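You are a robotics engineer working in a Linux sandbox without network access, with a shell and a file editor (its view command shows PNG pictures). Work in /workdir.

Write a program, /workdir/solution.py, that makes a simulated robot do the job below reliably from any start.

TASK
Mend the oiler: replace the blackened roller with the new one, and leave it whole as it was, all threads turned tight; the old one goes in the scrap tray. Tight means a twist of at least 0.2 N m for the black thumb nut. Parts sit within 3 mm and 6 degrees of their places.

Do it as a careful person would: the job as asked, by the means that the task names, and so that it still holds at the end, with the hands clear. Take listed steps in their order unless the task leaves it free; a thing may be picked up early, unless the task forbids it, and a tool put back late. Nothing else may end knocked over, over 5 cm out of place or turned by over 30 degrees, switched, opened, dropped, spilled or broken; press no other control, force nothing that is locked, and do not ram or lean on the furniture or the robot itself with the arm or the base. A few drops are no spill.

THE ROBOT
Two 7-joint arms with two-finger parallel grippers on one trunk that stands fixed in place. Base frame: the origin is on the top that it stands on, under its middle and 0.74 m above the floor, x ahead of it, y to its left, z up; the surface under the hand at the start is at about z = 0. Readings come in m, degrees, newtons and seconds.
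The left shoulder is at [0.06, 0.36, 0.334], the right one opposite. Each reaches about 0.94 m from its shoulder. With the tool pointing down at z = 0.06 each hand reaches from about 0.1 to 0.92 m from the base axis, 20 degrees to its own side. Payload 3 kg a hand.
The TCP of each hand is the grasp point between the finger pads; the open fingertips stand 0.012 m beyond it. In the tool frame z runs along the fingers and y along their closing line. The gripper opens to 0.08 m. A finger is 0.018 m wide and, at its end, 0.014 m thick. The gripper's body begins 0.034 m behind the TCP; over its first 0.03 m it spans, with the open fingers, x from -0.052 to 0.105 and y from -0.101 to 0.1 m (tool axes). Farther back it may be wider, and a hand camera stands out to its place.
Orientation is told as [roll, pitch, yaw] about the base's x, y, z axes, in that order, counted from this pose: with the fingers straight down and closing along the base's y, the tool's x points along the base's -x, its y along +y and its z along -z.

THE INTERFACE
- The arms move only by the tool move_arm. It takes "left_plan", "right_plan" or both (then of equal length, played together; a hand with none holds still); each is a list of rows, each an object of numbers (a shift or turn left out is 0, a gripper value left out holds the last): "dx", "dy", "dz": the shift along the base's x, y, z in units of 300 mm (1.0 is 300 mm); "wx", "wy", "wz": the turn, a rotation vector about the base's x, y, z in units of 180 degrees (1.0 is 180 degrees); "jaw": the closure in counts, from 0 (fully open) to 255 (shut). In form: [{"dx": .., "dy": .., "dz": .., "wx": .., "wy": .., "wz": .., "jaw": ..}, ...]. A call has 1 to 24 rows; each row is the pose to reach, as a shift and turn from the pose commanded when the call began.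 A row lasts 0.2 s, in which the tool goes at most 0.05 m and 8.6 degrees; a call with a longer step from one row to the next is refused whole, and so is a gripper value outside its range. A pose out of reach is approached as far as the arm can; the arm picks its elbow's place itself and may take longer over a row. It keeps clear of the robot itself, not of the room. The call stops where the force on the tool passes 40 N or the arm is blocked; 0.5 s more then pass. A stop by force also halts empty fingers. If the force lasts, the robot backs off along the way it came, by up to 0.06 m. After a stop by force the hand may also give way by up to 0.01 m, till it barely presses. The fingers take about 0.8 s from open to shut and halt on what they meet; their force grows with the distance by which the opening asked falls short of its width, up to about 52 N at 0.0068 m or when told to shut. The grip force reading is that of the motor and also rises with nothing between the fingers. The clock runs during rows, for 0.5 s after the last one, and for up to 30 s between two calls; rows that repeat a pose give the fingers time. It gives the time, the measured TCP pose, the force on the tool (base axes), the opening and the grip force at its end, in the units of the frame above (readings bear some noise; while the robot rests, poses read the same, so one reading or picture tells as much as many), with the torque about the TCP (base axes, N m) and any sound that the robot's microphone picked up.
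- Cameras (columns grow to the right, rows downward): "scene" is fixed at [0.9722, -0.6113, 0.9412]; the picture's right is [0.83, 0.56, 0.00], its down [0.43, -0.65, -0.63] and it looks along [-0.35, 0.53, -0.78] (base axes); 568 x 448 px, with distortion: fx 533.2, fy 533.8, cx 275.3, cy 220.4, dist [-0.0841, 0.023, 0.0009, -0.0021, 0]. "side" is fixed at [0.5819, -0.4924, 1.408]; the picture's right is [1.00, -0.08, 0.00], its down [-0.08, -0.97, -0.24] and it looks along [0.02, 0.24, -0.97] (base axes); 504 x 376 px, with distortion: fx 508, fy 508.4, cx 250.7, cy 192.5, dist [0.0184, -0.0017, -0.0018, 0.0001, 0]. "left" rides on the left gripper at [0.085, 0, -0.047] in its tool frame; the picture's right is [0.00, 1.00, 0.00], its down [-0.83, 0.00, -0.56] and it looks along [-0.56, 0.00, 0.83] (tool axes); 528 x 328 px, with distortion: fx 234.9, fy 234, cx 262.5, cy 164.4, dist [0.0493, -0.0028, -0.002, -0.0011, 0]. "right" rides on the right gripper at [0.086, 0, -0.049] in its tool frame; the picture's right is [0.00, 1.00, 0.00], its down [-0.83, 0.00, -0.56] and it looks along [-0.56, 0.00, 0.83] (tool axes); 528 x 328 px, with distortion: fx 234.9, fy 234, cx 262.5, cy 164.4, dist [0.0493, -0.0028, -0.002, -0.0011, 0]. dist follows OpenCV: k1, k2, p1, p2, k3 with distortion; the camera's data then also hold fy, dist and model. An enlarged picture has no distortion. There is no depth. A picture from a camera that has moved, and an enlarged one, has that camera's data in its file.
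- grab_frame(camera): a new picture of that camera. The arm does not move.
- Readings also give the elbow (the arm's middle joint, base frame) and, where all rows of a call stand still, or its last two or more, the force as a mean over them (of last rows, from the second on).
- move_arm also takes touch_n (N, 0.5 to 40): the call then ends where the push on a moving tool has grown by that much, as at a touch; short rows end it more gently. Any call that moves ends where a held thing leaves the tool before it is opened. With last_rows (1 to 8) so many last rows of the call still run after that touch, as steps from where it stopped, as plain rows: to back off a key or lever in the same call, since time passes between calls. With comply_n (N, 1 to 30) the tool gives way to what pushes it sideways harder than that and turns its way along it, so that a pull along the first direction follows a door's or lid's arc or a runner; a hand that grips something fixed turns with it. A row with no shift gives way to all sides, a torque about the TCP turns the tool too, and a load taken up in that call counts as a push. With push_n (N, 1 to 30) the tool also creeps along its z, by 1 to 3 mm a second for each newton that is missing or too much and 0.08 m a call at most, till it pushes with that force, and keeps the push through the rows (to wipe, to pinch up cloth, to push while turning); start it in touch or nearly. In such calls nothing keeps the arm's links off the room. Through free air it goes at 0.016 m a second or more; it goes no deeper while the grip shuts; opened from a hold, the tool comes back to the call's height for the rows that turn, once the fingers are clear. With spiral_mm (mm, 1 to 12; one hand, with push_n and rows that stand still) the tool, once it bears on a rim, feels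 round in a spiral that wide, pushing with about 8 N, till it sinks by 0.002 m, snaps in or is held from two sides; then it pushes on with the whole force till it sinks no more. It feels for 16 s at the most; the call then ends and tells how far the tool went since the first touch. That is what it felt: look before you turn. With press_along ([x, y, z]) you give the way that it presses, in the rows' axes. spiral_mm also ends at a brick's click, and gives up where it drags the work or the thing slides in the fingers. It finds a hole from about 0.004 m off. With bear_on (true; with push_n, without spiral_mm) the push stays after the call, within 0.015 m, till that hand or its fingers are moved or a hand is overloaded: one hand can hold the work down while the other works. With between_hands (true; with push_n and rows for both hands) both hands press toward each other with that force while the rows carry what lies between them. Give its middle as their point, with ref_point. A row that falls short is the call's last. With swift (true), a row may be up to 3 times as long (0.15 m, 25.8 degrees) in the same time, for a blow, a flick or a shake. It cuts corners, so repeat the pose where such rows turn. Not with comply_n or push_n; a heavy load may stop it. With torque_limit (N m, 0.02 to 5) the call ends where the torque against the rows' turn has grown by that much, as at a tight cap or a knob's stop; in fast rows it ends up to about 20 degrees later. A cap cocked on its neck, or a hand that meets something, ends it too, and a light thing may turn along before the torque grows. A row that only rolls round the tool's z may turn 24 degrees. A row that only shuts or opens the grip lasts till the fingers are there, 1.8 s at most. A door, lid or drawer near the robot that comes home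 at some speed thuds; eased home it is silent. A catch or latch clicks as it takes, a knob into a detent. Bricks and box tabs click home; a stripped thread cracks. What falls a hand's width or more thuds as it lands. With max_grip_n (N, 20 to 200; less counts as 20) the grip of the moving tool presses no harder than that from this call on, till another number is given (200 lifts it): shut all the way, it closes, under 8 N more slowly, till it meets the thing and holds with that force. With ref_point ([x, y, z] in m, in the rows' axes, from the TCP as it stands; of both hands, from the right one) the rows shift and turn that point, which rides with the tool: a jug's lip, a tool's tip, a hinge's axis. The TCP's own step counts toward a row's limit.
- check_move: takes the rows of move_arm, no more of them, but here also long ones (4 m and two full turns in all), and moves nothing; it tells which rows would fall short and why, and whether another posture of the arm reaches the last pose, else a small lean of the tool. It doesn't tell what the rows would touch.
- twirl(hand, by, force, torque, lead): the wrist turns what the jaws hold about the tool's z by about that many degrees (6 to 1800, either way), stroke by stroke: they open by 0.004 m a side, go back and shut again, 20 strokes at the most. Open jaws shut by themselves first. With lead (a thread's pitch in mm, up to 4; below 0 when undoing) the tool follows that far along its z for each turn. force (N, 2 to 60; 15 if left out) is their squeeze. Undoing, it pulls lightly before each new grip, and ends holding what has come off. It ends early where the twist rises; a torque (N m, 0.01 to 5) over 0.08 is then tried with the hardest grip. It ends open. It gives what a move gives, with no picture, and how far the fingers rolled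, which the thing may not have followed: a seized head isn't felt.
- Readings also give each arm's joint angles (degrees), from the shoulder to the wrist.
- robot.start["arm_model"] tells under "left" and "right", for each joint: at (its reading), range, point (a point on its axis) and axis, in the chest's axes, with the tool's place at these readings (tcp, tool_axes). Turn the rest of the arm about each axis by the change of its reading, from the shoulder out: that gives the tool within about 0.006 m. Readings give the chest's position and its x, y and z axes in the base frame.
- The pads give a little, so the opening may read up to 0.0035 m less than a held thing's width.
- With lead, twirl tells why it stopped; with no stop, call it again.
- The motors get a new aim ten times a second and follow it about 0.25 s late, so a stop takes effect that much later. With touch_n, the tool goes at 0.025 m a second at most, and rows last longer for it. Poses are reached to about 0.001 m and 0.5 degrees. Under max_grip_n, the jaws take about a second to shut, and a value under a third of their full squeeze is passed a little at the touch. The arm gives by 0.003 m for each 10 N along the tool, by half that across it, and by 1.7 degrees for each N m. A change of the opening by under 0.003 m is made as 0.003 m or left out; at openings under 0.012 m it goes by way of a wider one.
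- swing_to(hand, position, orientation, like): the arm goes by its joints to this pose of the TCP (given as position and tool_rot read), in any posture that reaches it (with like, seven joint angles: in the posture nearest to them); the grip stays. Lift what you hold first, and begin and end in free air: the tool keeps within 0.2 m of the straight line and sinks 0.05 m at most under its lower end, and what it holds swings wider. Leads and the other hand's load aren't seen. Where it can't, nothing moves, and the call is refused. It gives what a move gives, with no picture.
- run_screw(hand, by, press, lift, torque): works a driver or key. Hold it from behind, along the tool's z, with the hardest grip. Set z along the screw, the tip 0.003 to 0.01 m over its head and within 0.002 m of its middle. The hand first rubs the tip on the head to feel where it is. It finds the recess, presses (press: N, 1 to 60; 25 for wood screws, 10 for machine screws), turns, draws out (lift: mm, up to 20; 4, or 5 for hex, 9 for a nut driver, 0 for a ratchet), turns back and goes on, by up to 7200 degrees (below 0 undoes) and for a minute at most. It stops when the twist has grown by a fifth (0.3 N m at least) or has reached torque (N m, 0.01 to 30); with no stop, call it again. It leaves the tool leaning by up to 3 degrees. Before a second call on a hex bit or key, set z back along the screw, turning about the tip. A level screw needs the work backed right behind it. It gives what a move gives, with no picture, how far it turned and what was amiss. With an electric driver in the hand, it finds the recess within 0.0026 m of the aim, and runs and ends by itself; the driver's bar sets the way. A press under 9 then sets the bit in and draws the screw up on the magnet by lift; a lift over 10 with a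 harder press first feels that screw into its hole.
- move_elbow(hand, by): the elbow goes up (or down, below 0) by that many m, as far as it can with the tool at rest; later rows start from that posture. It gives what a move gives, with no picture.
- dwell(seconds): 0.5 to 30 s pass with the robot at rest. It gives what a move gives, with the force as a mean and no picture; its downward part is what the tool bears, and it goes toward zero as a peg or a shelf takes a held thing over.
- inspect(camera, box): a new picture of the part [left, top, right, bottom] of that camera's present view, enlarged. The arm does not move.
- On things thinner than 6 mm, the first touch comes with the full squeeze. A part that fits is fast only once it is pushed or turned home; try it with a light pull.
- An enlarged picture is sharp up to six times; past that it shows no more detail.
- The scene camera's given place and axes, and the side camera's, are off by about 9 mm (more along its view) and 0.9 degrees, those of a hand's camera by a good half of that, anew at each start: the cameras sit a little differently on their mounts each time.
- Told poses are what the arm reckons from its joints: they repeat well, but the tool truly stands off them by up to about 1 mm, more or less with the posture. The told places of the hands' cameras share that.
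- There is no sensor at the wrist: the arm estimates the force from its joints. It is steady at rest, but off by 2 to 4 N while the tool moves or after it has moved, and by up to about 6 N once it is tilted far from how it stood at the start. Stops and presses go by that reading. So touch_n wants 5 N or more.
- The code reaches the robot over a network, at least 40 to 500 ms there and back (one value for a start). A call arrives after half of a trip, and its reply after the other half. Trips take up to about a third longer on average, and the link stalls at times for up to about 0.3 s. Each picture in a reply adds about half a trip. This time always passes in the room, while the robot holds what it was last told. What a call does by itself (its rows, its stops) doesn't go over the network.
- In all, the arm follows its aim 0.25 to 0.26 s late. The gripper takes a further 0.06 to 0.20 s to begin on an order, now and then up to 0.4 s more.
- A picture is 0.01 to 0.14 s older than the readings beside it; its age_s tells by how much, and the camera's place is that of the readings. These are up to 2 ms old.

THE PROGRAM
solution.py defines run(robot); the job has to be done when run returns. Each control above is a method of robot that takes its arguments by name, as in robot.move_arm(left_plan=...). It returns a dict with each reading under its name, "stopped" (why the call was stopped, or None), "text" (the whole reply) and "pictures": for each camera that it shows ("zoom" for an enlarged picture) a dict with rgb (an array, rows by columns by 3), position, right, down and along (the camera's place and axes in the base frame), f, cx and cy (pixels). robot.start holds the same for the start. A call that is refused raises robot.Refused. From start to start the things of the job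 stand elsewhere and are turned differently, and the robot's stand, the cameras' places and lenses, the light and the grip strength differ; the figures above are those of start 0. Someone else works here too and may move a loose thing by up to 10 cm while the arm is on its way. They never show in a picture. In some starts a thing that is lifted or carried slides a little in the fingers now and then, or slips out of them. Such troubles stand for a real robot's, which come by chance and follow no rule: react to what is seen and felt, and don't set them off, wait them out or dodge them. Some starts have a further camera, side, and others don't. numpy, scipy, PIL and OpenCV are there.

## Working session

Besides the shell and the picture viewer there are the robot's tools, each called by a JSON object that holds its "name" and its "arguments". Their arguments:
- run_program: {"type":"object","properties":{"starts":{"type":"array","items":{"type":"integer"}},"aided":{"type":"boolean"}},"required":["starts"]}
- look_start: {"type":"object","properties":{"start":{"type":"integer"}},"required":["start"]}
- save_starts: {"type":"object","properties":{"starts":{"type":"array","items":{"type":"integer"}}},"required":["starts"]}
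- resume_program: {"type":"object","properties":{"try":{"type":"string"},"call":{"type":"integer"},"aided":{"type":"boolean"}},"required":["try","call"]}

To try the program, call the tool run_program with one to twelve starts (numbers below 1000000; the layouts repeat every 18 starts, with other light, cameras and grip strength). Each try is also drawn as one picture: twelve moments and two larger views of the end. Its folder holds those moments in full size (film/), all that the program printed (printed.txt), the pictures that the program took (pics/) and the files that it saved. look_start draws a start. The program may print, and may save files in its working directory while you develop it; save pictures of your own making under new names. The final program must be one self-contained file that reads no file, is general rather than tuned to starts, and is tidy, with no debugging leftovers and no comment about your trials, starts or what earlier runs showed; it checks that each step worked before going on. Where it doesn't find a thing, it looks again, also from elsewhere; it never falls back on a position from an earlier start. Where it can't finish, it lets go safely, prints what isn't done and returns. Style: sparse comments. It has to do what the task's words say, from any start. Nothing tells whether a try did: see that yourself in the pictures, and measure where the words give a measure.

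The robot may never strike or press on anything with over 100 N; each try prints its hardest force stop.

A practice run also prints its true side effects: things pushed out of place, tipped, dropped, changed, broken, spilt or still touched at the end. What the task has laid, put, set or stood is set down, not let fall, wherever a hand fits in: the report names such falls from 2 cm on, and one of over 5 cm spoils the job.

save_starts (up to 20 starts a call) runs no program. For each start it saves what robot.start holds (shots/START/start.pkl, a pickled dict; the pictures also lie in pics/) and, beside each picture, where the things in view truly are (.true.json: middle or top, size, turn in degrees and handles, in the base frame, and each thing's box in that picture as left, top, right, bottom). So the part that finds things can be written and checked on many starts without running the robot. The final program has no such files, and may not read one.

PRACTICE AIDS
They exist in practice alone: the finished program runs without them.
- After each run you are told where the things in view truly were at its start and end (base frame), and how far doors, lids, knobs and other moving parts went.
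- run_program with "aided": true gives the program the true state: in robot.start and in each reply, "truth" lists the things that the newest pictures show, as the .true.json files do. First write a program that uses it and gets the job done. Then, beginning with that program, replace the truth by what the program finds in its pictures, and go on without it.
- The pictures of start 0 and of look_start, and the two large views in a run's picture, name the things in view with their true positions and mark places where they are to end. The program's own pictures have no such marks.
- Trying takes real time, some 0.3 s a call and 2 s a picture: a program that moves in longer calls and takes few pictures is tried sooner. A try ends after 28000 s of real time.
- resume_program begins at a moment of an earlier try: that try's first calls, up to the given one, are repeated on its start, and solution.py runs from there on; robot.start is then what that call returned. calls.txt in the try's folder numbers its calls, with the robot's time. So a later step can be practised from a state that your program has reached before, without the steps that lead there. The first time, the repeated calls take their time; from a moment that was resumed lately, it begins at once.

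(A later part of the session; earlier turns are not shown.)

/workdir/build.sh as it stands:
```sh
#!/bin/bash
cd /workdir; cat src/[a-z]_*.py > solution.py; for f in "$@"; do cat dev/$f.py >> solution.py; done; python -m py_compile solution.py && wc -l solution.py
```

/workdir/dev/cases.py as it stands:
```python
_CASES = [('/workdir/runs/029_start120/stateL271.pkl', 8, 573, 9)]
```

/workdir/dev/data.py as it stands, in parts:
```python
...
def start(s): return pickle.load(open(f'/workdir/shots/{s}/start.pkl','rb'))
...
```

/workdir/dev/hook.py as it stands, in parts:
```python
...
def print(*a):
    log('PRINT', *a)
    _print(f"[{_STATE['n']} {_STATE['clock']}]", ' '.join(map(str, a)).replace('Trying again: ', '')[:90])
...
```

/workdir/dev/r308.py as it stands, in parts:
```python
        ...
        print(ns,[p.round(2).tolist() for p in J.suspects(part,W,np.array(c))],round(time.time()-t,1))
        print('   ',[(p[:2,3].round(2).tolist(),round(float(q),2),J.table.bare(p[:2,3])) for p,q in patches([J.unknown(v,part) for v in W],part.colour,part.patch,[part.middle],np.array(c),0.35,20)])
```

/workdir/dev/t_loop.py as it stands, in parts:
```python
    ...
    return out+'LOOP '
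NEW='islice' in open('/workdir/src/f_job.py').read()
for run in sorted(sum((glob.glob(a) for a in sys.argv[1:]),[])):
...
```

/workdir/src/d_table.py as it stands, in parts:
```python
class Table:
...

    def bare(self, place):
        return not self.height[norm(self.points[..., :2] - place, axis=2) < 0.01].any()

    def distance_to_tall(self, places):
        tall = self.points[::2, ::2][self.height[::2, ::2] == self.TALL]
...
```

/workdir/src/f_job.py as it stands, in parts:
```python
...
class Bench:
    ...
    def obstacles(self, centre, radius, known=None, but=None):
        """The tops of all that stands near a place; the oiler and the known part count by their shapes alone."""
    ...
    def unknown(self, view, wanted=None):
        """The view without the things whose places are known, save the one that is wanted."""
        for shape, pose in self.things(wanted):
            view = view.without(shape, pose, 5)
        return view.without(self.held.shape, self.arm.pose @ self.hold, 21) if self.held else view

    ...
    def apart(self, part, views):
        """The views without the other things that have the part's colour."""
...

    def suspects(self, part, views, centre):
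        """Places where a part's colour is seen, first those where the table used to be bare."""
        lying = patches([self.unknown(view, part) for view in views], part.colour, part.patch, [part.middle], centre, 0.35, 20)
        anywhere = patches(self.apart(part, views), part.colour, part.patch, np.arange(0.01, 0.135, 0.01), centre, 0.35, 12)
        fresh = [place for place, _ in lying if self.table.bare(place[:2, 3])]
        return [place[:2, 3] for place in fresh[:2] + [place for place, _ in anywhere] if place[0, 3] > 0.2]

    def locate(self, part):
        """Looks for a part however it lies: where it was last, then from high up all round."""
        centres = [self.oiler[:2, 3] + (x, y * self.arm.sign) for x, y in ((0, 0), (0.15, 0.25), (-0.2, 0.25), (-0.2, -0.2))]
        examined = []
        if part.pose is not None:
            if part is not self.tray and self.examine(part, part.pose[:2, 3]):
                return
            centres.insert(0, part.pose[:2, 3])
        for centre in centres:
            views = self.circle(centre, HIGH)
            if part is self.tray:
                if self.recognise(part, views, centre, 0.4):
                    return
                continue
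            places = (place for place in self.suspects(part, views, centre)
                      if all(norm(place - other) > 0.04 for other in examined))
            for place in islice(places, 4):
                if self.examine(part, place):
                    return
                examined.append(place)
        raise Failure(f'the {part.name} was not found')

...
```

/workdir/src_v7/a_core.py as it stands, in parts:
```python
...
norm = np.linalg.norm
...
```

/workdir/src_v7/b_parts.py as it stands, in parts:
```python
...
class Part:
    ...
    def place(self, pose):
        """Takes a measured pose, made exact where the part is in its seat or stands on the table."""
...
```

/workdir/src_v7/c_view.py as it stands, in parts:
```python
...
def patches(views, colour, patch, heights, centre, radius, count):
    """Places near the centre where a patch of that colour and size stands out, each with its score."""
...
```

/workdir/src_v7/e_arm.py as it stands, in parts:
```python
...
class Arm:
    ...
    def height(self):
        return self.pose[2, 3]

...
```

```bash
cd /workdir && python - <<'EOF'
p='src/f_job.py'; s=open(p).read()
old=s[s.index("    def suspects(self"):s.index("    def locate(self, part):")]
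new='''    def suspects(self, part, views, centre):
        """Places where a part's colour is seen, first those where the table used to be bare."""
        def spots(views, heights, count):
            found = patches(views, part.colour, part.patch, heights, centre, 0.35, count)
            return [place[:2, 3] for place, _ in found if place[0, 3] > 0.2]

        anything = KDTree(self.obstacles(centre, 0.6, but=part)[:, :2])
        lying = spots([self.unknown(view, part) for view in views], [part.middle], 80)
        fresh = [place for place in lying if anything.query(place)[0] > 0.012]
        return fresh[:2] + spots(self.apart(part, views), np.arange(0.01, 0.135, 0.01), 12)

'''
s=s.replace(old,new); open(p,'w').write(s)
p='src/d_table.py'; s=open(p).read()
s=s.replace('''    def bare(self, place):
        return not self.height[norm(self.points[..., :2] - place, axis=2) < 0.01].any()

''','')
open(p,'w').write(s)
p='dev/r308.py'; s=open(p).read()
s=s[:s.index("        print('   ',[")]
open(p,'w').write(s)
EOF
./build.sh && python dev/r308.py; cat dev/inject.py dev/inject2.py dev/inject3.py; cat dev/t_loc.py
```

```text
1491 solution.py
[500.12, -145.28, 0.0, 0.0, 0.0, -0.06] [0.86, 2.24, 8.35, -0.34, 0.38, -0.19] 0.749036746423659
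(117, 119, 121, 123) [[0.84, -0.2], [0.59, -0.17], [0.59, -0.12], [0.83, -0.2], [0.35, -0.18], [0.37, -0.18], [0.82, -0.19], [0.61, -0.16], [0.53, 0.16], [0.35, 0.02], [0.39, -0.18], [0.8, -0.4], [0.56, -0.45]] 0.7
(154, 156, 158, 160) [[0.83, -0.2], [0.33, -0.18], [0.33, 0.03], [0.29, -0.19], [0.49, -0.13], [0.31, -0.19], [0.34, 0.02], [0.35, -0.18], [0.27, -0.19], [0.34, -0.02], [0.35, -0.04], [0.59, -0.17], [0.22, -0.19]] 0.7
(192, 194, 196, 198) [[0.83, -0.2], [0.97, -0.46], [0.59, -0.17], [0.59, -0.12], [0.96, -0.46], [0.32, -0.17], [0.83, -0.2], [0.5, -0.46], [0.57, -0.17], [0.34, -0.18], [0.56, -0.15], [0.94, -0.46], [0.52, -0.13]] 0.6
(228, 230, 232, 235) [[0.47, -0.16], [0.41, -0.12], [0.47, -0.13], [0.36, -0.46], [0.41, -0.18], [0.45, -0.16], [0.47, -0.11], [0.59, -0.17], [0.33, -0.18], [0.41, -0.14], [0.47, -0.17]] 0.6
(264, 266, 268, 270) [[0.33, 0.03], [0.33, -0.02], [0.34, 0.01], [0.34, -0.04], [0.21, -0.19], [0.23, -0.19], [0.2, -0.17]] 0.7
# ======== drop injection
_play = Arm.play
_DROP = dict(left=None, rng=None)
def _play2(s, rows, **o):
    J = _STATE['job']
    if _DROP['left'] is not None and J.held is not None and 'dx' in rows[0] and not o:
        pts = np.array([[0, 0, 0]] + [[r.get(k, 0) * 0.3 for k in ('dx', 'dy', 'dz')] for r in rows])
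        L = np.cumsum(norm(np.diff(pts, axis=0), axis=1))
        if L[-1] > _DROP['left']:
            k = int(np.argmax(L > _DROP['left'])); _DROP['left'] = None
            rows = [dict(r, **(s.jaw(J.held.width + 0.008) if i >= k else {})) for i, r in enumerate(rows[:k + 4])]
            log('DROPPED', J.held.name, 'row', k)
            _play(s, rows, **o); _play(s, [s.row()] * 3); s.grip(0)
            raise Mishap('injected')
        _DROP['left'] -= L[-1]
    return _play(s, rows, **o)
Arm.play = _play2
_lift = Job.lift
def _lift2(s, part, hold):
    rng = _DROP['rng'] = _DROP['rng'] or np.random.default_rng(int(abs(s.mount[0, 3]) * 1e7))
    p = _CHANCE['nut' if part in s.nuts else 'roller' if part.shape is ROLLER else part.name.split()[0]]
    p /= 1 + 2 * _DROP.get(_STATE.get('step'), 0)
    _DROP['left'] = rng.uniform(0.02, 0.16) if rng.random() < p else None
    if _DROP['left']: _DROP[_STATE.get('step')] = _DROP.get(_STATE.get('step'), 0) + 1
    return _lift(s, part, hold)
Job.lift = _lift2
_CHANCE = dict(nut=0.4, roller=0.3, wick=0.7, bridge=0.7)
Job.tighten = lambda s, nut: True
# ======== tight-place injection
_DROP = dict(rng=None)
_lift = Job.lift
def _lift2(s, part, hold):
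    rng = _DROP['rng'] = _DROP['rng'] or np.random.default_rng(int(abs(s.mount[0, 3]) * 1e7))
    _lift(s, part, hold)
    step = _STATE.get('step')
    if step in _DROP or rng.random() > _CHANCE.get(step, 0) or tilt_of(hold) > 5: return
    _DROP[step] = 1
    arm = s.arm
    others = s.obstacles(s.oiler[:2, 3], 0.4)
    near = KDTree(np.vstack([s.table.tops()[:0], *[wires(*t) for t in s.things()]])[:, :2])
    for _ in range(300):
        y = rng.choice([-1, 1]) * rng.uniform(0.052, 0.075 if part in s.nuts else 0.09)
        pose = s.oiler @ frame((rng.uniform(-0.025, 0.025), y), rng.uniform(-12, 12) + rng.choice([0, 180]))
        roll = rng.choice([0, 0, 40, -40]) if part is s.wick else 0
        hand = pose @ turned(roll=roll) @ inverse(s.hold)
        if near.query(wires(part.shape, pose)[:, :2])[0].min() > 0.003 and arm.slack(at_height(hand, 0.1)) > 0.005: break
    z = next(z for z in np.arange(0.02, 0.3, 0.005) if clearance(at_height(hand, z), part.opening, others) > 0.006 and underside(at_height(hand, z)) > 0.004)
    s.travel(hand); arm.go(at_height(hand, z))
    log('DROPPED', part.name, _fmt(inverse(s.oiler) @ arm.pose @ s.hold))
    load, arm.load = arm.load, None
    arm.grip(part.opening); arm.play([arm.row()] * 3); arm.rise(); arm.grip(0); arm.load = load
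    raise Mishap('injected')
Job.lift = _lift2
_CHANCE = {0: 0.3, 1: 0.3, 2: 0.3, 3: 0.3, 4: 0.2, 5: 0.4, 6: 0.2, 7: 0.7, 8: 0.8, 9: 0.4, 10: 0.4, 11: 0.3}
Job.tighten = lambda s, nut: True
# ======== wick dropped rolled over, anywhere near
_DROP = dict(rng=None)
_lift = Job.lift
def _lift2(s, part, hold):
    rng = _DROP['rng'] = _DROP['rng'] or np.random.default_rng(int(abs(s.mount[0, 3]) * 1e7))
    _lift(s, part, hold)
    step = _STATE.get('step')
    if step in _DROP or step not in (3, 8) or tilt_of(hold) > 5: return
    _DROP[step] = 1
    arm = s.arm
    others = s.obstacles(s.oiler[:2, 3], 0.5)
    near = KDTree(wires(FRAME, s.oiler)[:, :2]); tray = KDTree(wires(TRAY, s.tray.pose)[:, :2])
    for _ in range(300):
        pose = s.oiler @ frame((rng.uniform(-0.2, 0.2), rng.uniform(-0.2, 0.2)), rng.uniform(0, 360))
        hand = pose @ turned(roll=rng.choice([-1, 1]) * rng.uniform(55, 75)) @ inverse(s.hold)
        w = wires(part.shape, pose)[:, :2]
        if near.query(w)[0].min() > 0.02 and tray.query(w)[0].min() > 0.03 and arm.slack(at_height(hand, 0.12)) > 0.02 and clearance(at_height(hand, 0.14), 0.04, others) > 0.01 and s.margin(at_height(hand, 0.14), 0.04, others[:0]) > 0.01 and s.table.distance_to_tall([hand[:3, 3], arm.wrist(hand)]).min() > 0.13: break
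    z = next(z for z in np.arange(0.02, 0.3, 0.005) if clearance(at_height(hand, z), part.opening, others) > 0.006 and underside(at_height(hand, z)) > 0.01)
    s.travel(hand); arm.go(at_height(hand, z))
    log('DROPPED', part.name, _fmt(inverse(s.oiler) @ arm.pose @ s.hold))
    load, arm.load = arm.load, None
    arm.grip(0.06); arm.play([arm.row()] * 3); arm.rise(0.25); arm.go(at_height(flattened(arm.pose), 0.25)); arm.grip(0); arm.load = load
    raise Mishap('injected')
Job.lift = _lift2
_steps = Job.steps; Job.steps = lambda s: _steps(s)[:9]
import sys,time; sys.path.insert(0,'/workdir/dev')
from drops import *
def turn(roll=0,pitch=0,yaw=0): P=np.eye(4); P[:3,:3]=Rotation.from_euler('xyz',[roll,pitch,yaw],degrees=True).as_matrix(); return P
BRASS=((0.0,-2.0,-1.8),(0.6,-0.25,2.0))
def scene(r,name):
    J=Job(type('F',(),dict(start={}))); 
    for p in J.parts: p.pose=r['poses'][p.name]
    part=next(p for p in J.parts if p.name==name)
    things=[(FRAME,r['oiler'])]+[(p.shape,p.pose) for p in J.parts if p is not part and p.pose is not None and p is not J.tray]
    return J,part,things
if __name__=='__main__':
  for s,name,rs in cases(sys.argv[1]):
    t=rs[0]['target']; J,part,things=scene(rs[0],name)
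    col,patch=(BRASS,(0.014,0.014,0.03)) if name=='bridge' else (part.colour,part.patch)
    out=f"{s} {name[:6]} t{t['tilt']:3d} z{t['centre'][2]*1000:3.0f} "
    for sub,c,rad in ((rs[:4],rs[0]['oiler'][:2,3],0.3),(rs[4:],np.array(t['centre'][:2])+0.01,0.08)):
        if not sub: continue
        V=[mkview(r,r['mount'],r['wood']) for r in sub]; t0=time.time()
        P=list(patches(V,col,patch,np.arange(0.01,0.135,0.01),c,rad,5))
        out+=' | '+' '.join(f"{q:.2f}:{norm(p[:2,3]-t['centre'][:2])*1000:.0f}/{(p[2,3]-t['centre'][2])*1000:.0f}" for p,q in P)
    print(out,round(time.time()-t0,1))
```

```bash
cd /workdir && sed -n 76,84p runs/042_start308/calls.txt | cut -c1-200
```

```text
76 219.4 s move_arm
77 223.2 s move_arm
78 224.9 s move_arm
79 226.6 s move_arm
80 228.6 s move_arm
81 229.0 s grab_frame
82 232.4 s move_arm
83 232.8 s grab_frame
84 236.2 s move_arm
```

```bash
cd /workdir && echo "_CASES = [('/workdir/runs/042_start308/stateL80.pkl', 1, 229, 1)]" > dev/cases.py && ./build.sh hook rs cases
```

```text
1603 solution.py
```

{"name": "resume_program", "arguments": {"try": "runs/042_start308", "call": 80}}

```text
start 308: the program ran to its end; ended at 366 s after 51 calls; force stops 0; side effects: none; picture: runs/043_start308/film.png
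truly, at the start (base frame, m): new roller middle [0.607, -0.323, 0.015], turned 15.0 degrees; yellow upper roller middle [0.5, -0.145, 0.06], turned 0.0 degrees; oiler bridge middle [0.5, -0.145, 0.115], turned 0.0 degrees; black thumb nut middle [0.443, -0.163, 0.107], turned 0.0 degrees; black thumb nut middle [0.557, -0.127, 0.107], turned 0.0 degrees; blackened roller middle [0.5, -0.145, 0.03], turned 0.0 degrees; scrap tray top [0.765, -0.03, 0.004], turned 0.0 degrees; oiler leaflet middle [0.595, 0.244, 0.133], turned 13.0 degrees; wooden roller rest middle [0.696, -0.276, 0.016], turned -4.0 degrees
truly, at the end (base frame, m): new roller middle [0.607, -0.323, 0.015], turned 15.0 degrees; yellow upper roller middle [0.5, -0.145, 0.06], turned 0.0 degrees; oiler bridge middle [0.5, -0.145, 0.115], turned 0.0 degrees; black thumb nut middle [0.501, -0.281, 0.007], turned -178.0 degrees; black thumb nut middle [0.421, -0.294, 0.007], turned -27.0 degrees; blackened roller middle [0.5, -0.145, 0.03], turned 0.0 degrees; scrap tray top [0.765, -0.03, 0.004], turned 0.0 degrees; wooden roller rest middle [0.696, -0.276, 0.016], turned -4.0 degrees; grey parts tray middle [0.235, -0.075, 0.008], turned 0.0 degrees
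end 51 365.7
```

```bash
cd /workdir && grep -E "LOCATE|IDENT|GRASP|HOLD|PRINT|STEP|FIT" runs/043_start308/log.txt | cut -c1-200; cat src/e_grips.py
```

```text
STEP 1 second thumb nut take_off call 0
LOCATE second thumb nut call 0
   IDENT second thumb nut 0.34 [588.7, -168.2, 14.0, 175.6, -5.2, -54.7] tilt 173
   IDENT second thumb nut 0.72 [834.7, -196.8, 14.5, 177.0, 2.3, -113.1] tilt 176
   GRASP second thumb nut [0.5, -0.7, -4.4, 180.0, 30.0, 66.7] hand [834.4, -196.3, 18.9, 3.7, -28.0, -1.6]
   HOLD second thumb nut [0.7, 0.1, -0.8, -0.2, -2.0, 5.2]
LOCATE second thumb nut call 40
   IDENT second thumb nut 0.8 [420.2, -293.7, 0.3, -5.0, 1.6, -124.0] tilt 5


# ---------------------------------------------------------------- ways to hold a part

def plain_grasps(part):
    top = (0, 0, part.grasp)
    if part.shape is NUT:
        return [(frame(top, yaw), 0) for yaw in range(0, 360, 30)]
    if part.shape is BRIDGE:
        return [(frame(top, yaw), 0 if yaw % 180 == 90 else 0.02) for yaw in range(0, 360, 45)]
    lifts = (0, 0.006) if part.shape is ROLLER and part.on_table else [0]
    return [(frame(top, yaw) @ frame((-shift, 0, lift)), 0.03 * abs(shift - 0.008) + lift)
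            for yaw, shift, lift in lattice((0, 180), np.arange(-0.036, 0.037, 0.004), lifts)]


def leaning_grasps(part):
    if part.long:
        spin = np.degrees(np.arctan2(part.pose[2, 1], part.pose[2, 2]))
        ways = lattice(np.arange(-0.04, 0.041, 0.01), (0, 90) if abs(wrap(spin, 90)) < 17 else [-spin], (0, 180))
    else:
        uphill = np.degrees(np.arctan2(part.pose[2, 1], part.pose[2, 0]))
        ways = lattice([0], [0], uphill + np.arange(0, 360, 15 if part.on_table else 30))
    floor, own = corners(part.shape, part.pose)[:, 2].min(), wires(part.shape, part.pose)
    for shift, roll, yaw in ways:
        for lean in range(-180, 180, 5):
            hand = part.pose @ frame((shift, 0, part.middle)) @ turned(roll) @ turned(0, lean, yaw)
            if abs(hand[2, 1]) < 0.3 and tilt_of(hand) < STEEPEST:
                lift = max(floor + 0.002 - underside(hand), 0)
                grasp = inverse(part.pose) @ lifted(hand, lift)
                if lift < 0.015 and clearance(lifted(hand, lift), part.opening, own) > -0.001:
                    yield grasp, (laying(part, inverse(grasp))[1] + 0.03 * abs(shift) + 0.01 * abs(hand[2, 1])
                                  + 0.2 * lift + min(abs(lean), 30) / 10000 + 0.005 * part.on_table)


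def grasps(part):
    """The ways to take a part, as the hand's pose in the part's frame, each with its cost, cheapest first."""
    options = plain_grasps(part) if part.seated or part.on_table else []
    return sorted(options + ([] if part.seated else list(leaning_grasps(part))), key=lambda option: option[1])


def tipping(part):
    """For a wick that lies on its side, the poses from which the shut fingers can roll it upright."""
    if part.shape is not WICK or abs(part.pose[2, 1]) < 0.95 or corners(part.shape, part.pose)[:, 2].max() > 0.028:
        return []
    way = flattened(part.pose @ frame((0, 0, part.middle)) @ turned(pitch=90))
    return [way @ frame((-0.021, 0, 0.022), yaw) for yaw in (0, 180)]


def laying(part, hold):
    """The hand's pose over the origin that sets a part held like this down as upright as may be, and its cost."""
    if part.shape is NUT:
        hold = hold @ frame(yaw=np.degrees(np.arctan2(-hold[1, 0], hold[1, 1])))
    points = corners(part.shape, hold)
    for roll, pitch, give in part.rests:
        exact = turned(roll, pitch) @ inverse(hold)
        axis = np.cross(exact[:3, 2], (0, 0, 1))
        for tilt in range(0, give + 1, 5):
            hand = at_height(motion(np.r_[0, 0, 0, axis * np.radians(tilt) / (norm(axis) + 1e-9)]) @ exact, 0)
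            touch = -apply(hand, points)[:, 2].min()
            drop = max(-underside(hand) - touch, 0)
            if tilt_of(hand) < STEEPEST and drop < 0.005:
                hand = inverse(flattened(hand)) @ at_height(hand, touch + drop)
                return hand, 0.008 * (roll != 0 or pitch != 0) + tilt / 10000 + 0.5 * drop
    return frame((0, 0, max(-points[:, 2].min(), 0.013))), 0.02
```

```bash
cd /workdir && ./build.sh && awk 'length>125' solution.py; python -m pyflakes solution.py 2>&1 | head; cp -r src src_v8; cp solution.py final_v3.py
```

```text
1491 solution.py
python3.13: No module named pyflakes
```

{"name": "run_program", "arguments": {"starts": [315,316,317,318,319,320,321,322,323,324,325,326]}}

```text
start 315: the program ran to its end; ended at 726 s after 377 calls; force stops 0; side effects: none; picture: runs/044_start315/film.png
truly, at the start (base frame, m): new roller middle [0.575, -0.063, 0.015], turned 143.0 degrees; yellow upper roller middle [0.5, -0.145, 0.06], turned 0.0 degrees; red wick bar middle [0.5, -0.145, 0.082], turned 0.0 degrees; oiler bridge middle [0.5, -0.145, 0.115], turned 0.0 degrees; black thumb nut middle [0.443, -0.163, 0.107], turned 0.0 degrees; black thumb nut middle [0.557, -0.127, 0.107], turned 0.0 degrees; blackened roller middle [0.5, -0.145, 0.03], turned 0.0 degrees; scrap tray top [0.765, -0.03, 0.004], turned 0.0 degrees; oiler leaflet middle [0.518, 0.227, 0.133], turned 11.0 degrees; scrap tray middle [0.765, -0.03, 0.015], turned 0.0 degrees; grey parts tray middle [0.235, -0.075, 0.008], turned 0.0 degrees
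truly, at the end (base frame, m): new roller middle [0.501, -0.145, 0.03], turned 180.0 degrees; yellow upper roller middle [0.5, -0.145, 0.06], turned 0.0 degrees; red wick bar middle [0.5, -0.145, 0.082], turned 0.0 degrees; oiler bridge middle [0.5, -0.145, 0.115], turned 0.0 degrees; black thumb nut middle [0.443, -0.163, 0.107], turned 85.0 degrees; black thumb nut middle [0.557, -0.127, 0.107], turned 12.0 degrees; blackened roller middle [0.765, -0.028, 0.019], turned 0.0 degrees; scrap tray top [0.765, -0.03, 0.004], turned 0.0 degrees; wooden roller rest middle [0.74, -0.16, 0.016], turned 0.0 degrees; scrap tray middle [0.765, -0.03, 0.015], turned 0.0 degrees; oiler leaflet middle [0.518, 0.227, 0.133], turned 11.0 degrees; grey parts tray middle [0.235, -0.075, 0.008], turned 0.0 degrees

start 316: the program ran to its end; ended at 687 s after 364 calls; force stops 0; side effects: none; picture: runs/044_start316/film.png
truly, at the start (base frame, m): new roller middle [0.608, -0.248, 0.015], turned -175.0 degrees; yellow upper roller middle [0.5, -0.145, 0.06], turned 0.0 degrees; red wick bar middle [0.5, -0.145, 0.082], turned 0.0 degrees; oiler bridge middle [0.5, -0.145, 0.115], turned 0.0 degrees; black thumb nut middle [0.443, -0.163, 0.107], turned 0.0 degrees; black thumb nut middle [0.557, -0.127, 0.107], turned 0.0 degrees; blackened roller middle [0.5, -0.145, 0.03], turned 0.0 degrees; scrap tray top [0.765, -0.03, 0.004], turned 0.0 degrees; oiler leaflet middle [0.422, 0.22, 0.133], turned 14.0 degrees; scrap tray middle [0.765, -0.03, 0.015], turned 0.0 degrees
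truly, at the end (base frame, m): new roller middle [0.5, -0.145, 0.03], turned 180.0 degrees; yellow upper roller middle [0.5, -0.145, 0.06], turned 0.0 degrees; red wick bar middle [0.5, -0.145, 0.082], turned 0.0 degrees; oiler bridge middle [0.5, -0.145, 0.115], turned 0.0 degrees; black thumb nut middle [0.443, -0.163, 0.107], turned 68.0 degrees; black thumb nut middle [0.557, -0.127, 0.107], turned 142.0 degrees; blackened roller middle [0.765, -0.028, 0.019], turned 0.0 degrees; scrap tray top [0.765, -0.03, 0.004], turned 0.0 degrees; grey parts tray middle [0.235, -0.075, 0.008], turned 0.0 degrees; wooden roller rest middle [0.74, -0.16, 0.016], turned 0.0 degrees; oiler leaflet middle [0.422, 0.22, 0.133], turned 14.0 degrees

start 317: the program ran to its end; ended at 977 s after 504 calls; force stops 0; side effects: none; picture: runs/044_start317/film.png
truly, at the start (base frame, m): new roller middle [0.727, -0.219, 0.015], turned 24.0 degrees; yellow upper roller middle [0.45, -0.145, 0.06], turned 0.0 degrees; oiler bridge middle [0.45, -0.145, 0.115], turned 0.0 degrees; black thumb nut middle [0.393, -0.163, 0.107], turned 0.0 degrees; black thumb nut middle [0.507, -0.127, 0.107], turned 0.0 degrees; blackened roller middle [0.45, -0.145, 0.03], turned 0.0 degrees; scrap tray top [0.715, -0.03, 0.004], turned 0.0 degrees; oiler leaflet middle [0.333, 0.175, 0.133], turned 2.0 degrees; scrap tray middle [0.715, -0.03, 0.015], turned 0.0 degrees; wooden roller rest middle [0.722, -0.153, 0.016], turned -3.0 degrees
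truly, at the end (base frame, m): new roller middle [0.451, -0.145, 0.03], turned 0.0 degrees; yellow upper roller middle [0.449, -0.146, 0.06], turned 180.0 degrees; oiler bridge middle [0.451, -0.145, 0.115], turned 0.0 degrees; black thumb nut middle [0.393, -0.163, 0.107], turned -81.0 degrees; black thumb nut middle [0.507, -0.127, 0.107], turned -37.0 degrees; blackened roller middle [0.717, -0.029, 0.019], turned 0.0 degrees; scrap tray top [0.715, -0.03, 0.004], turned 0.0 degrees; grey parts tray middle [0.185, -0.075, 0.008], turned 0.0 degrees; oiler leaflet middle [0.333, 0.175, 0.133], turned 2.0 degrees; wooden roller rest middle [0.722, -0.153, 0.016], turned -3.0 degrees
Trying again: the part slipped out of the fingers
Trying again: the yellow roller is no longer seen in its place
Trying again: the fingers did not get all the way down
Trying again: the yellow roller first had to be pushed into the open
Trying again: the part slipped out of the fingers

start 318: the program ran to its end; ended at 842 s after 419 calls; force stops 0; side effects: none; picture: runs/044_start318/film.png
truly, at the start (base frame, m): new roller middle [0.818, -0.334, 0.015], turned -119.0 degrees; yellow upper roller middle [0.6, -0.145, 0.06], turned 0.0 degrees; oiler bridge middle [0.6, -0.145, 0.115], turned 0.0 degrees; black thumb nut middle [0.543, -0.163, 0.107], turned 0.0 degrees; black thumb nut middle [0.657, -0.127, 0.107], turned 0.0 degrees; blackened roller middle [0.6, -0.145, 0.03], turned 0.0 degrees; scrap tray top [0.865, -0.03, 0.004], turned 0.0 degrees; oiler leaflet middle [0.672, 0.222, 0.133], turned -20.0 degrees; wooden roller rest middle [0.741, -0.294, 0.016], turned 14.0 degrees; grey parts tray middle [0.335, -0.075, 0.008], turned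 0.0 degrees
truly, at the end (base frame, m): new roller middle [0.6, -0.145, 0.03], turned 0.0 degrees; yellow upper roller middle [0.6, -0.145, 0.06], turned 0.0 degrees; oiler bridge middle [0.599, -0.144, 0.115], turned 0.0 degrees; black thumb nut middle [0.543, -0.163, 0.107], turned 43.0 degrees; black thumb nut middle [0.657, -0.127, 0.107], turned -99.0 degrees; blackened roller middle [0.855, -0.029, 0.019], turned 0.0 degrees; scrap tray top [0.865, -0.03, 0.004], turned 0.0 degrees; grey parts tray middle [0.335, -0.075, 0.008], turned 0.0 degrees; wooden roller rest middle [0.741, -0.294, 0.016], turned 14.0 degrees
Trying again: the fingers missed the new roller

start 319: the program ran to its end; ended at 1018 s after 448 calls; force stops 0; side effects: none; picture: runs/044_start319/film.png
truly, at the start (base frame, m): new roller middle [0.632, -0.064, 0.015], turned 31.0 degrees; yellow upper roller middle [0.6, -0.145, 0.06], turned 0.0 degrees; red wick bar middle [0.6, -0.145, 0.082], turned 0.0 degrees; oiler bridge middle [0.6, -0.145, 0.115], turned 0.0 degrees; black thumb nut middle [0.543, -0.163, 0.107], turned 0.0 degrees; black thumb nut middle [0.657, -0.127, 0.107], turned 0.0 degrees; blackened roller middle [0.6, -0.145, 0.03], turned 0.0 degrees; scrap tray top [0.865, -0.03, 0.004], turned 0.0 degrees; oiler leaflet middle [0.674, 0.2, 0.133], turned -1.0 degrees; grey parts tray middle [0.335, -0.075, 0.008], turned 0.0 degrees
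truly, at the end (base frame, m): new roller middle [0.6, -0.145, 0.03], turned 0.0 degrees; yellow upper roller middle [0.6, -0.145, 0.06], turned 0.0 degrees; red wick bar middle [0.6, -0.145, 0.082], turned 0.0 degrees; oiler bridge middle [0.599, -0.145, 0.115], turned 0.0 degrees; black thumb nut middle [0.543, -0.163, 0.107], turned -85.0 degrees; black thumb nut middle [0.657, -0.127, 0.107], turned 81.0 degrees; blackened roller middle [0.855, -0.028, 0.019], turned -180.0 degrees; scrap tray top [0.865, -0.03, 0.004], turned 0.0 degrees; grey parts tray middle [0.335, -0.075, 0.008], turned 0.0 degrees; wooden roller rest middle [0.84, -0.16, 0.016], turned 0.0 degrees; oiler leaflet middle [0.674, 0.2, 0.133], turned -1.0 degrees
Trying again: the part slipped out of the fingers
Trying again: the wick bar is no longer seen in its place

start 320: the program ran to its end; ended at 781 s after 368 calls; force stops 0; side effects: none; picture: runs/044_start320/film.png
truly, at the start (base frame, m): new roller middle [0.578, 0.226, 0.015], turned -126.0 degrees; yellow upper roller middle [0.495, 0.15, 0.06], turned 90.0 degrees; red wick bar middle [0.495, 0.15, 0.082], turned 90.0 degrees; oiler bridge middle [0.495, 0.15, 0.115], turned 90.0 degrees; black thumb nut middle [0.513, 0.093, 0.107], turned 90.0 degrees; black thumb nut middle [0.477, 0.207, 0.107], turned 90.0 degrees; blackened roller middle [0.495, 0.15, 0.03], turned 90.0 degrees; scrap tray top [0.38, 0.415, 0.004], turned 90.0 degrees; grey parts tray middle [0.425, -0.115, 0.008], turned 90.0 degrees; scrap tray middle [0.38, 0.415, 0.015], turned 90.0 degrees; wooden roller rest middle [0.51, 0.39, 0.016], turned 90.0 degrees
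truly, at the end (base frame, m): new roller middle [0.495, 0.15, 0.03], turned -90.0 degrees; yellow upper roller middle [0.495, 0.15, 0.06], turned 90.0 degrees; red wick bar middle [0.495, 0.15, 0.082], turned 90.0 degrees; oiler bridge middle [0.496, 0.15, 0.115], turned 90.0 degrees; black thumb nut middle [0.513, 0.093, 0.107], turned 125.0 degrees; black thumb nut middle [0.477, 0.207, 0.107], turned 8.0 degrees; blackened roller middle [0.379, 0.415, 0.019], turned 90.0 degrees; scrap tray top [0.38, 0.415, 0.004], turned 90.0 degrees; grey parts tray middle [0.425, -0.115, 0.008], turned 90.0 degrees; oiler leaflet middle [0.166, 0.026, 0.133], turned 92.0 degrees; wooden roller rest middle [0.51, 0.39, 0.016], turned 90.0 degrees

start 321: the program ran to its end; ended at 778 s after 383 calls; force stops 0; side effects: none; picture: runs/044_start321/film.png
truly, at the start (base frame, m): new roller middle [0.619, -0.24, 0.015], turned -37.0 degrees; yellow upper roller middle [0.6, -0.145, 0.06], turned 0.0 degrees; red wick bar middle [0.6, -0.145, 0.082], turned 0.0 degrees; oiler bridge middle [0.6, -0.145, 0.115], turned 0.0 degrees; black thumb nut middle [0.543, -0.163, 0.107], turned 0.0 degrees; black thumb nut middle [0.657, -0.127, 0.107], turned 0.0 degrees; blackened roller middle [0.6, -0.145, 0.03], turned 0.0 degrees; scrap tray top [0.798, -0.058, 0.004], turned -175.0 degrees; oiler leaflet middle [0.657, 0.238, 0.133], turned 4.0 degrees; scrap tray middle [0.798, -0.058, 0.015], turned -175.0 degrees
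truly, at the end (base frame, m): new roller middle [0.601, -0.145, 0.03], turned 180.0 degrees; yellow upper roller middle [0.6, -0.145, 0.06], turned 0.0 degrees; red wick bar middle [0.6, -0.145, 0.082], turned 0.0 degrees; oiler bridge middle [0.599, -0.145, 0.115], turned 0.0 degrees; black thumb nut middle [0.543, -0.163, 0.107], turned 68.0 degrees; black thumb nut middle [0.657, -0.127, 0.107], turned 78.0 degrees; blackened roller middle [0.788, -0.058, 0.019], turned -175.0 degrees; scrap tray top [0.798, -0.058, 0.004], turned -175.0 degrees; grey parts tray middle [0.335, -0.075, 0.008], turned 0.0 degrees; scrap tray middle [0.798, -0.058, 0.015], turned -175.0 degrees; wooden roller rest middle [0.84, -0.16, 0.016], turned 0.0 degrees

start 322: the program ran to its end; ended at 619 s after 236 calls; force stops 0; side effects: wj oiler nut0 on the floor; picture: runs/044_start322/film.png
truly, at the start (base frame, m): new roller middle [0.606, -0.243, 0.015], turned -17.0 degrees; yellow upper roller middle [0.5, -0.145, 0.06], turned 0.0 degrees; red wick bar middle [0.5, -0.145, 0.082], turned 0.0 degrees; oiler bridge middle [0.5, -0.145, 0.115], turned 0.0 degrees; black thumb nut middle [0.443, -0.163, 0.107], turned 0.0 degrees; black thumb nut middle [0.557, -0.127, 0.107], turned 0.0 degrees; blackened roller middle [0.5, -0.145, 0.03], turned 0.0 degrees; scrap tray top [0.765, -0.03, 0.004], turned 0.0 degrees; oiler leaflet middle [0.517, 0.198, 0.133], turned -8.0 degrees; scrap tray middle [0.765, -0.03, 0.015], turned 0.0 degrees
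truly, at the end (base frame, m): new roller middle [0.606, -0.243, 0.015], turned -17.0 degrees; yellow upper roller middle [0.5, -0.145, 0.06], turned 0.0 degrees; red wick bar middle [0.5, -0.145, 0.082], turned 0.0 degrees; oiler bridge middle [0.5, -0.145, 0.115], turned 0.0 degrees; black thumb nut middle [-1.66, 0.362, -0.727], turned -23.0 degrees; black thumb nut middle [0.557, -0.127, 0.107], turned 0.0 degrees; blackened roller middle [0.5, -0.145, 0.03], turned 0.0 degrees; scrap tray top [0.765, -0.03, 0.004], turned 0.0 degrees; oiler leaflet middle [0.517, 0.198, 0.133], turned -8.0 degrees; grey parts tray middle [0.235, -0.075, 0.008], turned 0.0 degrees
Trying again: the part slipped out of the fingers
Stopped, as the first thumb nut was not found. Not done: take off the first thumb nut, take off the second thumb nut, take off the bridge, take off the wick bar, take off the yellow roller, scrap the blackened roller, put in the new roller, put in the yellow roller, put in the wick bar, put in the bridge, fasten the second thumb nut, fasten the first thumb nut

start 323: the program ran to its end; ended at 895 s after 381 calls; force stops 1, the hardest at 40 N; side effects: none; picture: runs/044_start323/film.png
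truly, at the start (base frame, m): new roller middle [0.774, -0.366, 0.015], turned -148.0 degrees; yellow upper roller middle [0.5, -0.145, 0.06], turned 0.0 degrees; oiler bridge middle [0.5, -0.145, 0.115], turned 0.0 degrees; black thumb nut middle [0.443, -0.163, 0.107], turned 0.0 degrees; black thumb nut middle [0.557, -0.127, 0.107], turned 0.0 degrees; blackened roller middle [0.5, -0.145, 0.03], turned 0.0 degrees; scrap tray top [0.765, -0.03, 0.004], turned 0.0 degrees; oiler leaflet middle [0.487, 0.228, 0.133], turned -17.0 degrees; scrap tray middle [0.765, -0.03, 0.015], turned 0.0 degrees; wooden roller rest middle [0.722, -0.216, 0.016], turned -3.0 degrees
truly, at the end (base frame, m): new roller middle [0.5, -0.145, 0.03], turned -180.0 degrees; yellow upper roller middle [0.501, -0.144, 0.06], turned 0.0 degrees; oiler bridge middle [0.501, -0.146, 0.115], turned 0.0 degrees; black thumb nut middle [0.443, -0.163, 0.107], turned -53.0 degrees; black thumb nut middle [0.557, -0.127, 0.107], turned 81.0 degrees; blackened roller middle [0.765, -0.029, 0.019], turned 0.0 degrees; scrap tray top [0.765, -0.03, 0.004], turned 0.0 degrees; grey parts tray middle [0.235, -0.075, 0.008], turned 0.0 degrees; wooden roller rest middle [0.722, -0.216, 0.016], turned -3.0 degrees; oiler leaflet middle [0.487, 0.228, 0.133], turned -17.0 degrees
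Trying again: stopped in row 1 (right hand): the force on the tool passed its limit at 40 N (the readings are from after the stop); the commanded pose is now the measured one

start 324: the program ran to its end; ended at 852 s after 397 calls; force stops 0; side effects: none; picture: runs/044_start324/film.png
truly, at the start (base frame, m): new roller middle [0.684, -0.265, 0.015], turned -55.0 degrees; yellow upper roller middle [0.6, -0.145, 0.06], turned 0.0 degrees; oiler bridge middle [0.6, -0.145, 0.115], turned 0.0 degrees; black thumb nut middle [0.543, -0.163, 0.107], turned 0.0 degrees; black thumb nut middle [0.657, -0.127, 0.107], turned 0.0 degrees; blackened roller middle [0.6, -0.145, 0.03], turned 0.0 degrees; scrap tray top [0.865, -0.03, 0.004], turned 0.0 degrees; oiler leaflet middle [0.597, 0.222, 0.133], turned -11.0 degrees; scrap tray middle [0.865, -0.03, 0.015], turned 0.0 degrees; wooden roller rest middle [0.782, -0.231, 0.016], turned -16.0 degrees
truly, at the end (base frame, m): new roller middle [0.6, -0.145, 0.03], turned -180.0 degrees; yellow upper roller middle [0.6, -0.145, 0.06], turned 0.0 degrees; oiler bridge middle [0.6, -0.145, 0.115], turned 0.0 degrees; black thumb nut middle [0.543, -0.163, 0.107], turned 67.0 degrees; black thumb nut middle [0.657, -0.127, 0.107], turned 54.0 degrees; blackened roller middle [0.864, -0.029, 0.019], turned 0.0 degrees; scrap tray top [0.865, -0.03, 0.004], turned 0.0 degrees; grey parts tray middle [0.335, -0.075, 0.008], turned 0.0 degrees; wooden roller rest middle [0.782, -0.231, 0.016], turned -16.0 degrees; oiler leaflet middle [0.597, 0.222, 0.133], turned -11.0 degrees
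Trying again: the second thumb nut is no longer seen in its place

start 325: the program ran to its end; ended at 951 s after 458 calls; force stops 1, the hardest at 40 N; side effects: none; picture: runs/044_start325/film.png
truly, at the start (base frame, m): new roller middle [0.371, 0.229, 0.015], turned -165.0 degrees; yellow upper roller middle [0.6, 0.145, 0.06], turned 180.0 degrees; red wick bar middle [0.6, 0.145, 0.082], turned 180.0 degrees; oiler bridge middle [0.6, 0.145, 0.115], turned 180.0 degrees; black thumb nut middle [0.657, 0.163, 0.107], turned 180.0 degrees; black thumb nut middle [0.543, 0.127, 0.107], turned 180.0 degrees; blackened roller middle [0.6, 0.145, 0.03], turned 180.0 degrees; scrap tray top [0.335, 0.03, 0.004], turned 180.0 degrees; oiler leaflet middle [0.517, -0.231, 0.133], turned 174.0 degrees; wooden roller rest middle [0.36, 0.16, 0.016], turned 180.0 degrees; grey parts tray middle [0.865, 0.075, 0.008], turned 180.0 degrees; scrap tray middle [0.335, 0.03, 0.015], turned 180.0 degrees
truly, at the end (base frame, m): new roller middle [0.601, 0.144, 0.03], turned -180.0 degrees; yellow upper roller middle [0.6, 0.144, 0.06], turned 180.0 degrees; red wick bar middle [0.601, 0.144, 0.082], turned -180.0 degrees; oiler bridge middle [0.601, 0.145, 0.115], turned 180.0 degrees; black thumb nut middle [0.657, 0.163, 0.107], turned 59.0 degrees; black thumb nut middle [0.543, 0.127, 0.107], turned -118.0 degrees; blackened roller middle [0.336, 0.029, 0.019], turned -180.0 degrees; scrap tray top [0.335, 0.03, 0.004], turned 180.0 degrees; wooden roller rest middle [0.36, 0.16, 0.016], turned 180.0 degrees; scrap tray middle [0.335, 0.03, 0.015], turned 180.0 degrees; oiler leaflet middle [0.517, -0.231, 0.133], turned 174.0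 degrees; grey parts tray middle [0.865, 0.075, 0.008], turned 180.0 degrees
Trying again: the part slipped out of the fingers
Trying again: the part slipped out of the fingers
Trying again: the part slipped out of the fingers
Trying again: stopped in row 1 (left hand): the force on the tool passed its limit at 40 N (the readings are from after the stop); the commanded pose is now the measured one
Trying again: the part slipped out of the fingers

start 326: the program ran to its end; ended at 748 s after 364 calls; force stops 0; side effects: none; picture: runs/044_start326/film.png
truly, at the start (base frame, m): new roller middle [0.607, -0.323, 0.015], turned 15.0 degrees; yellow upper roller middle [0.5, -0.145, 0.06], turned 0.0 degrees; oiler bridge middle [0.5, -0.145, 0.115], turned 0.0 degrees; black thumb nut middle [0.443, -0.163, 0.107], turned 0.0 degrees; black thumb nut middle [0.557, -0.127, 0.107], turned 0.0 degrees; blackened roller middle [0.5, -0.145, 0.03], turned 0.0 degrees; scrap tray top [0.765, -0.03, 0.004], turned 0.0 degrees; oiler leaflet middle [0.595, 0.244, 0.133], turned 13.0 degrees; scrap tray middle [0.765, -0.03, 0.015], turned 0.0 degrees; wooden roller rest middle [0.696, -0.276, 0.016], turned -4.0 degrees
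truly, at the end (base frame, m): new roller middle [0.5, -0.145, 0.03], turned -180.0 degrees; yellow upper roller middle [0.5, -0.145, 0.06], turned 0.0 degrees; oiler bridge middle [0.501, -0.145, 0.115], turned 0.0 degrees; black thumb nut middle [0.443, -0.163, 0.107], turned -66.0 degrees; black thumb nut middle [0.557, -0.127, 0.107], turned -84.0 degrees; blackened roller middle [0.757, -0.03, 0.019], turned 0.0 degrees; scrap tray top [0.765, -0.03, 0.004], turned 0.0 degrees; wooden roller rest middle [0.696, -0.277, 0.016], turned -4.0 degrees; scrap tray middle [0.765, -0.03, 0.015], turned 0.0 degrees; oiler leaflet middle [0.595, 0.244, 0.133], turned 13.0 degrees; grey parts tray middle [0.235, -0.075, 0.008], turned 0.0 degrees
```

```bash
cd /workdir && ls runs/044_start323 runs/044_start323/film; cat runs/044_start323/printed.txt; grep -n -i -E "stop|force" runs/044_start323/calls.txt runs/044_start325/calls.txt | head; sed -n 28,48p runs/044_start322/calls.txt
```

```text
runs/044_start323:
calls.txt
film
film.png
pics
printed.txt
solution.py

runs/044_start323/film:
00_0s.png
01_37s.png
02_60s.png
03_106s.png
04_154s.png
05_220s.png
06_275s.png
07_384s.png
08_528s.png
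09_690s.png
10_766s.png
11_895s.png
Trying again: stopped in row 1 (right hand): the force on the tool passed its limit at 40 N (the readings are from after the stop); the commanded pose is now the measured one
28 59.4 s move_arm
29 63.5 s move_arm
30 67.7 s move_arm
31 71.8 s move_arm
32 76.0 s move_arm
33 79.4 s move_arm
34 82.7 s move_arm
35 86.1 s move_arm
36 90.0 s move_arm
37 93.3 s move_arm
38 97.3 s move_arm
39 100.6 s move_arm
40 104.5 s move_arm
41 108.0 s move_arm
42 109.0 s move_arm
43 109.8 s move_arm
44 113.6 s move_arm
45 117.2 s move_arm
46 118.2 s move_arm
47 119.6 s move_arm
48 122.6 s move_arm
```

View /workdir/runs/044_start322/film.png

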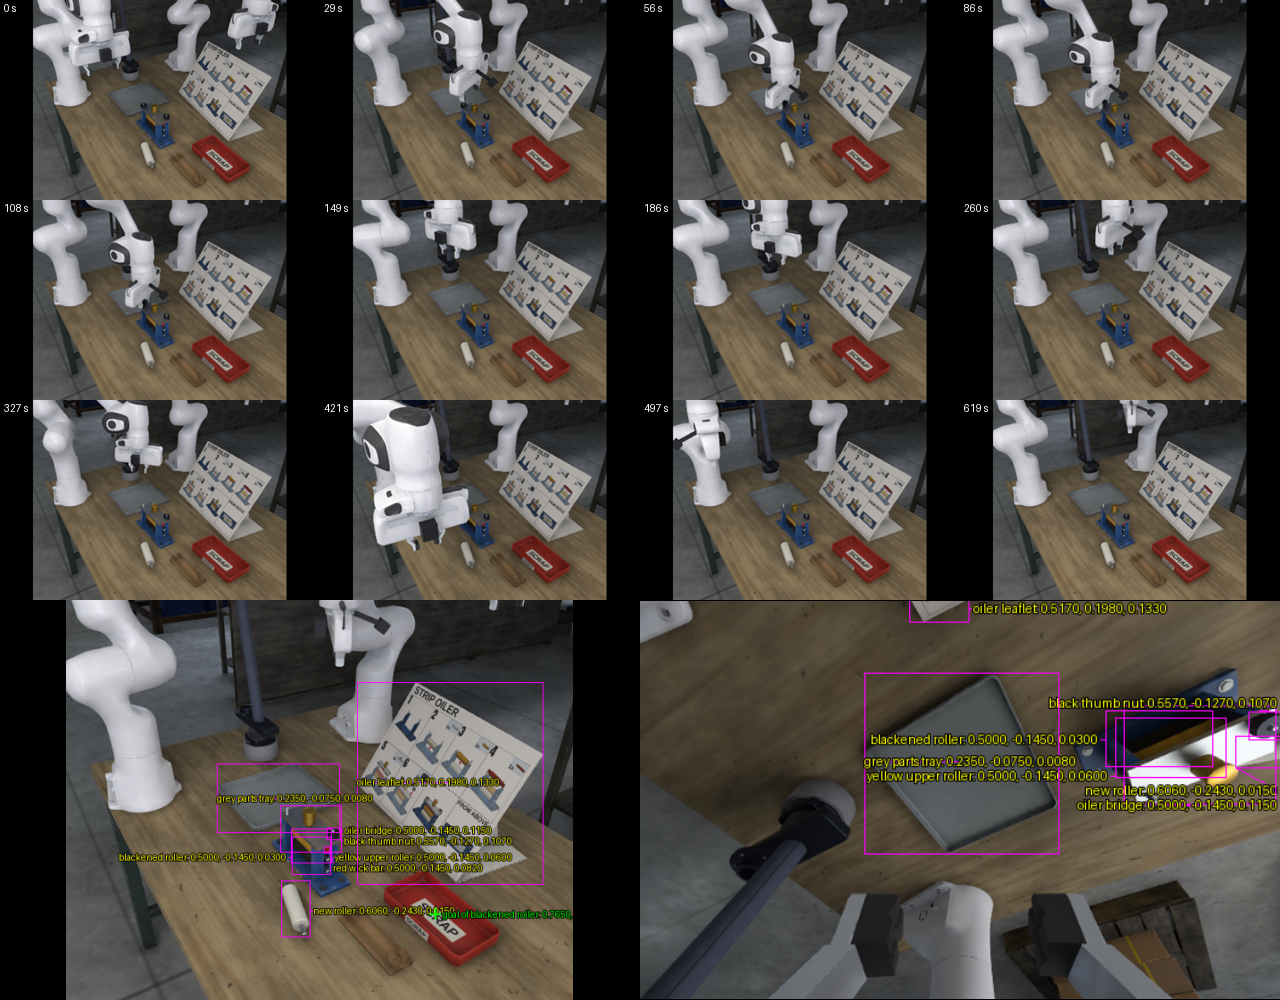

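```bash
cd /workdir && python - <<'EOF'
for r in ('044_start323','044_start325','042_start310','042_start314'):
    L=[l.split() for l in open(f'runs/{r}/calls.txt') if l[0].isdigit()]
    s=''.join('g' if l[-1]=='grab_frame' else 'm' for l in L)
    import re
    print(r,[ (m.start()+1,L[m.start()][1]) for m in re.finditer(r'gm{1,2}gm{1,2}gm{1,2}g',s)])
    print(open(f'runs/{r}/printed.txt').read()[:700])
EOF
```

```text
044_start323 [(6, '13.2'), (14, '33.7')]
Trying again: stopped in row 1 (right hand): the force on the tool passed its limit at 40 N (the readings are from after the stop); the commanded pose is now the measured one

044_start325 [(6, '12.5'), (14, '30.4'), (87, '226.4'), (111, '288.2'), (135, '350.9'), (166, '415.2'), (197, '487.2'), (256, '593.1')]
Trying again: the part slipped out of the fingers
Trying again: the part slipped out of the fingers
Trying again: the part slipped out of the fingers
Trying again: stopped in row 1 (left hand): the force on the tool passed its limit at 40 N (the readings are from after the stop); the commanded pose is now the measured one
Trying again: the part slipped out of the fingers

042_start310 [(5, '9.9'), (13, '29.5')]

042_start314 [(6, '10.6'), (14, '27.9'), (52, '125.5')]
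Trying again: the part slipped out of the fingers
```

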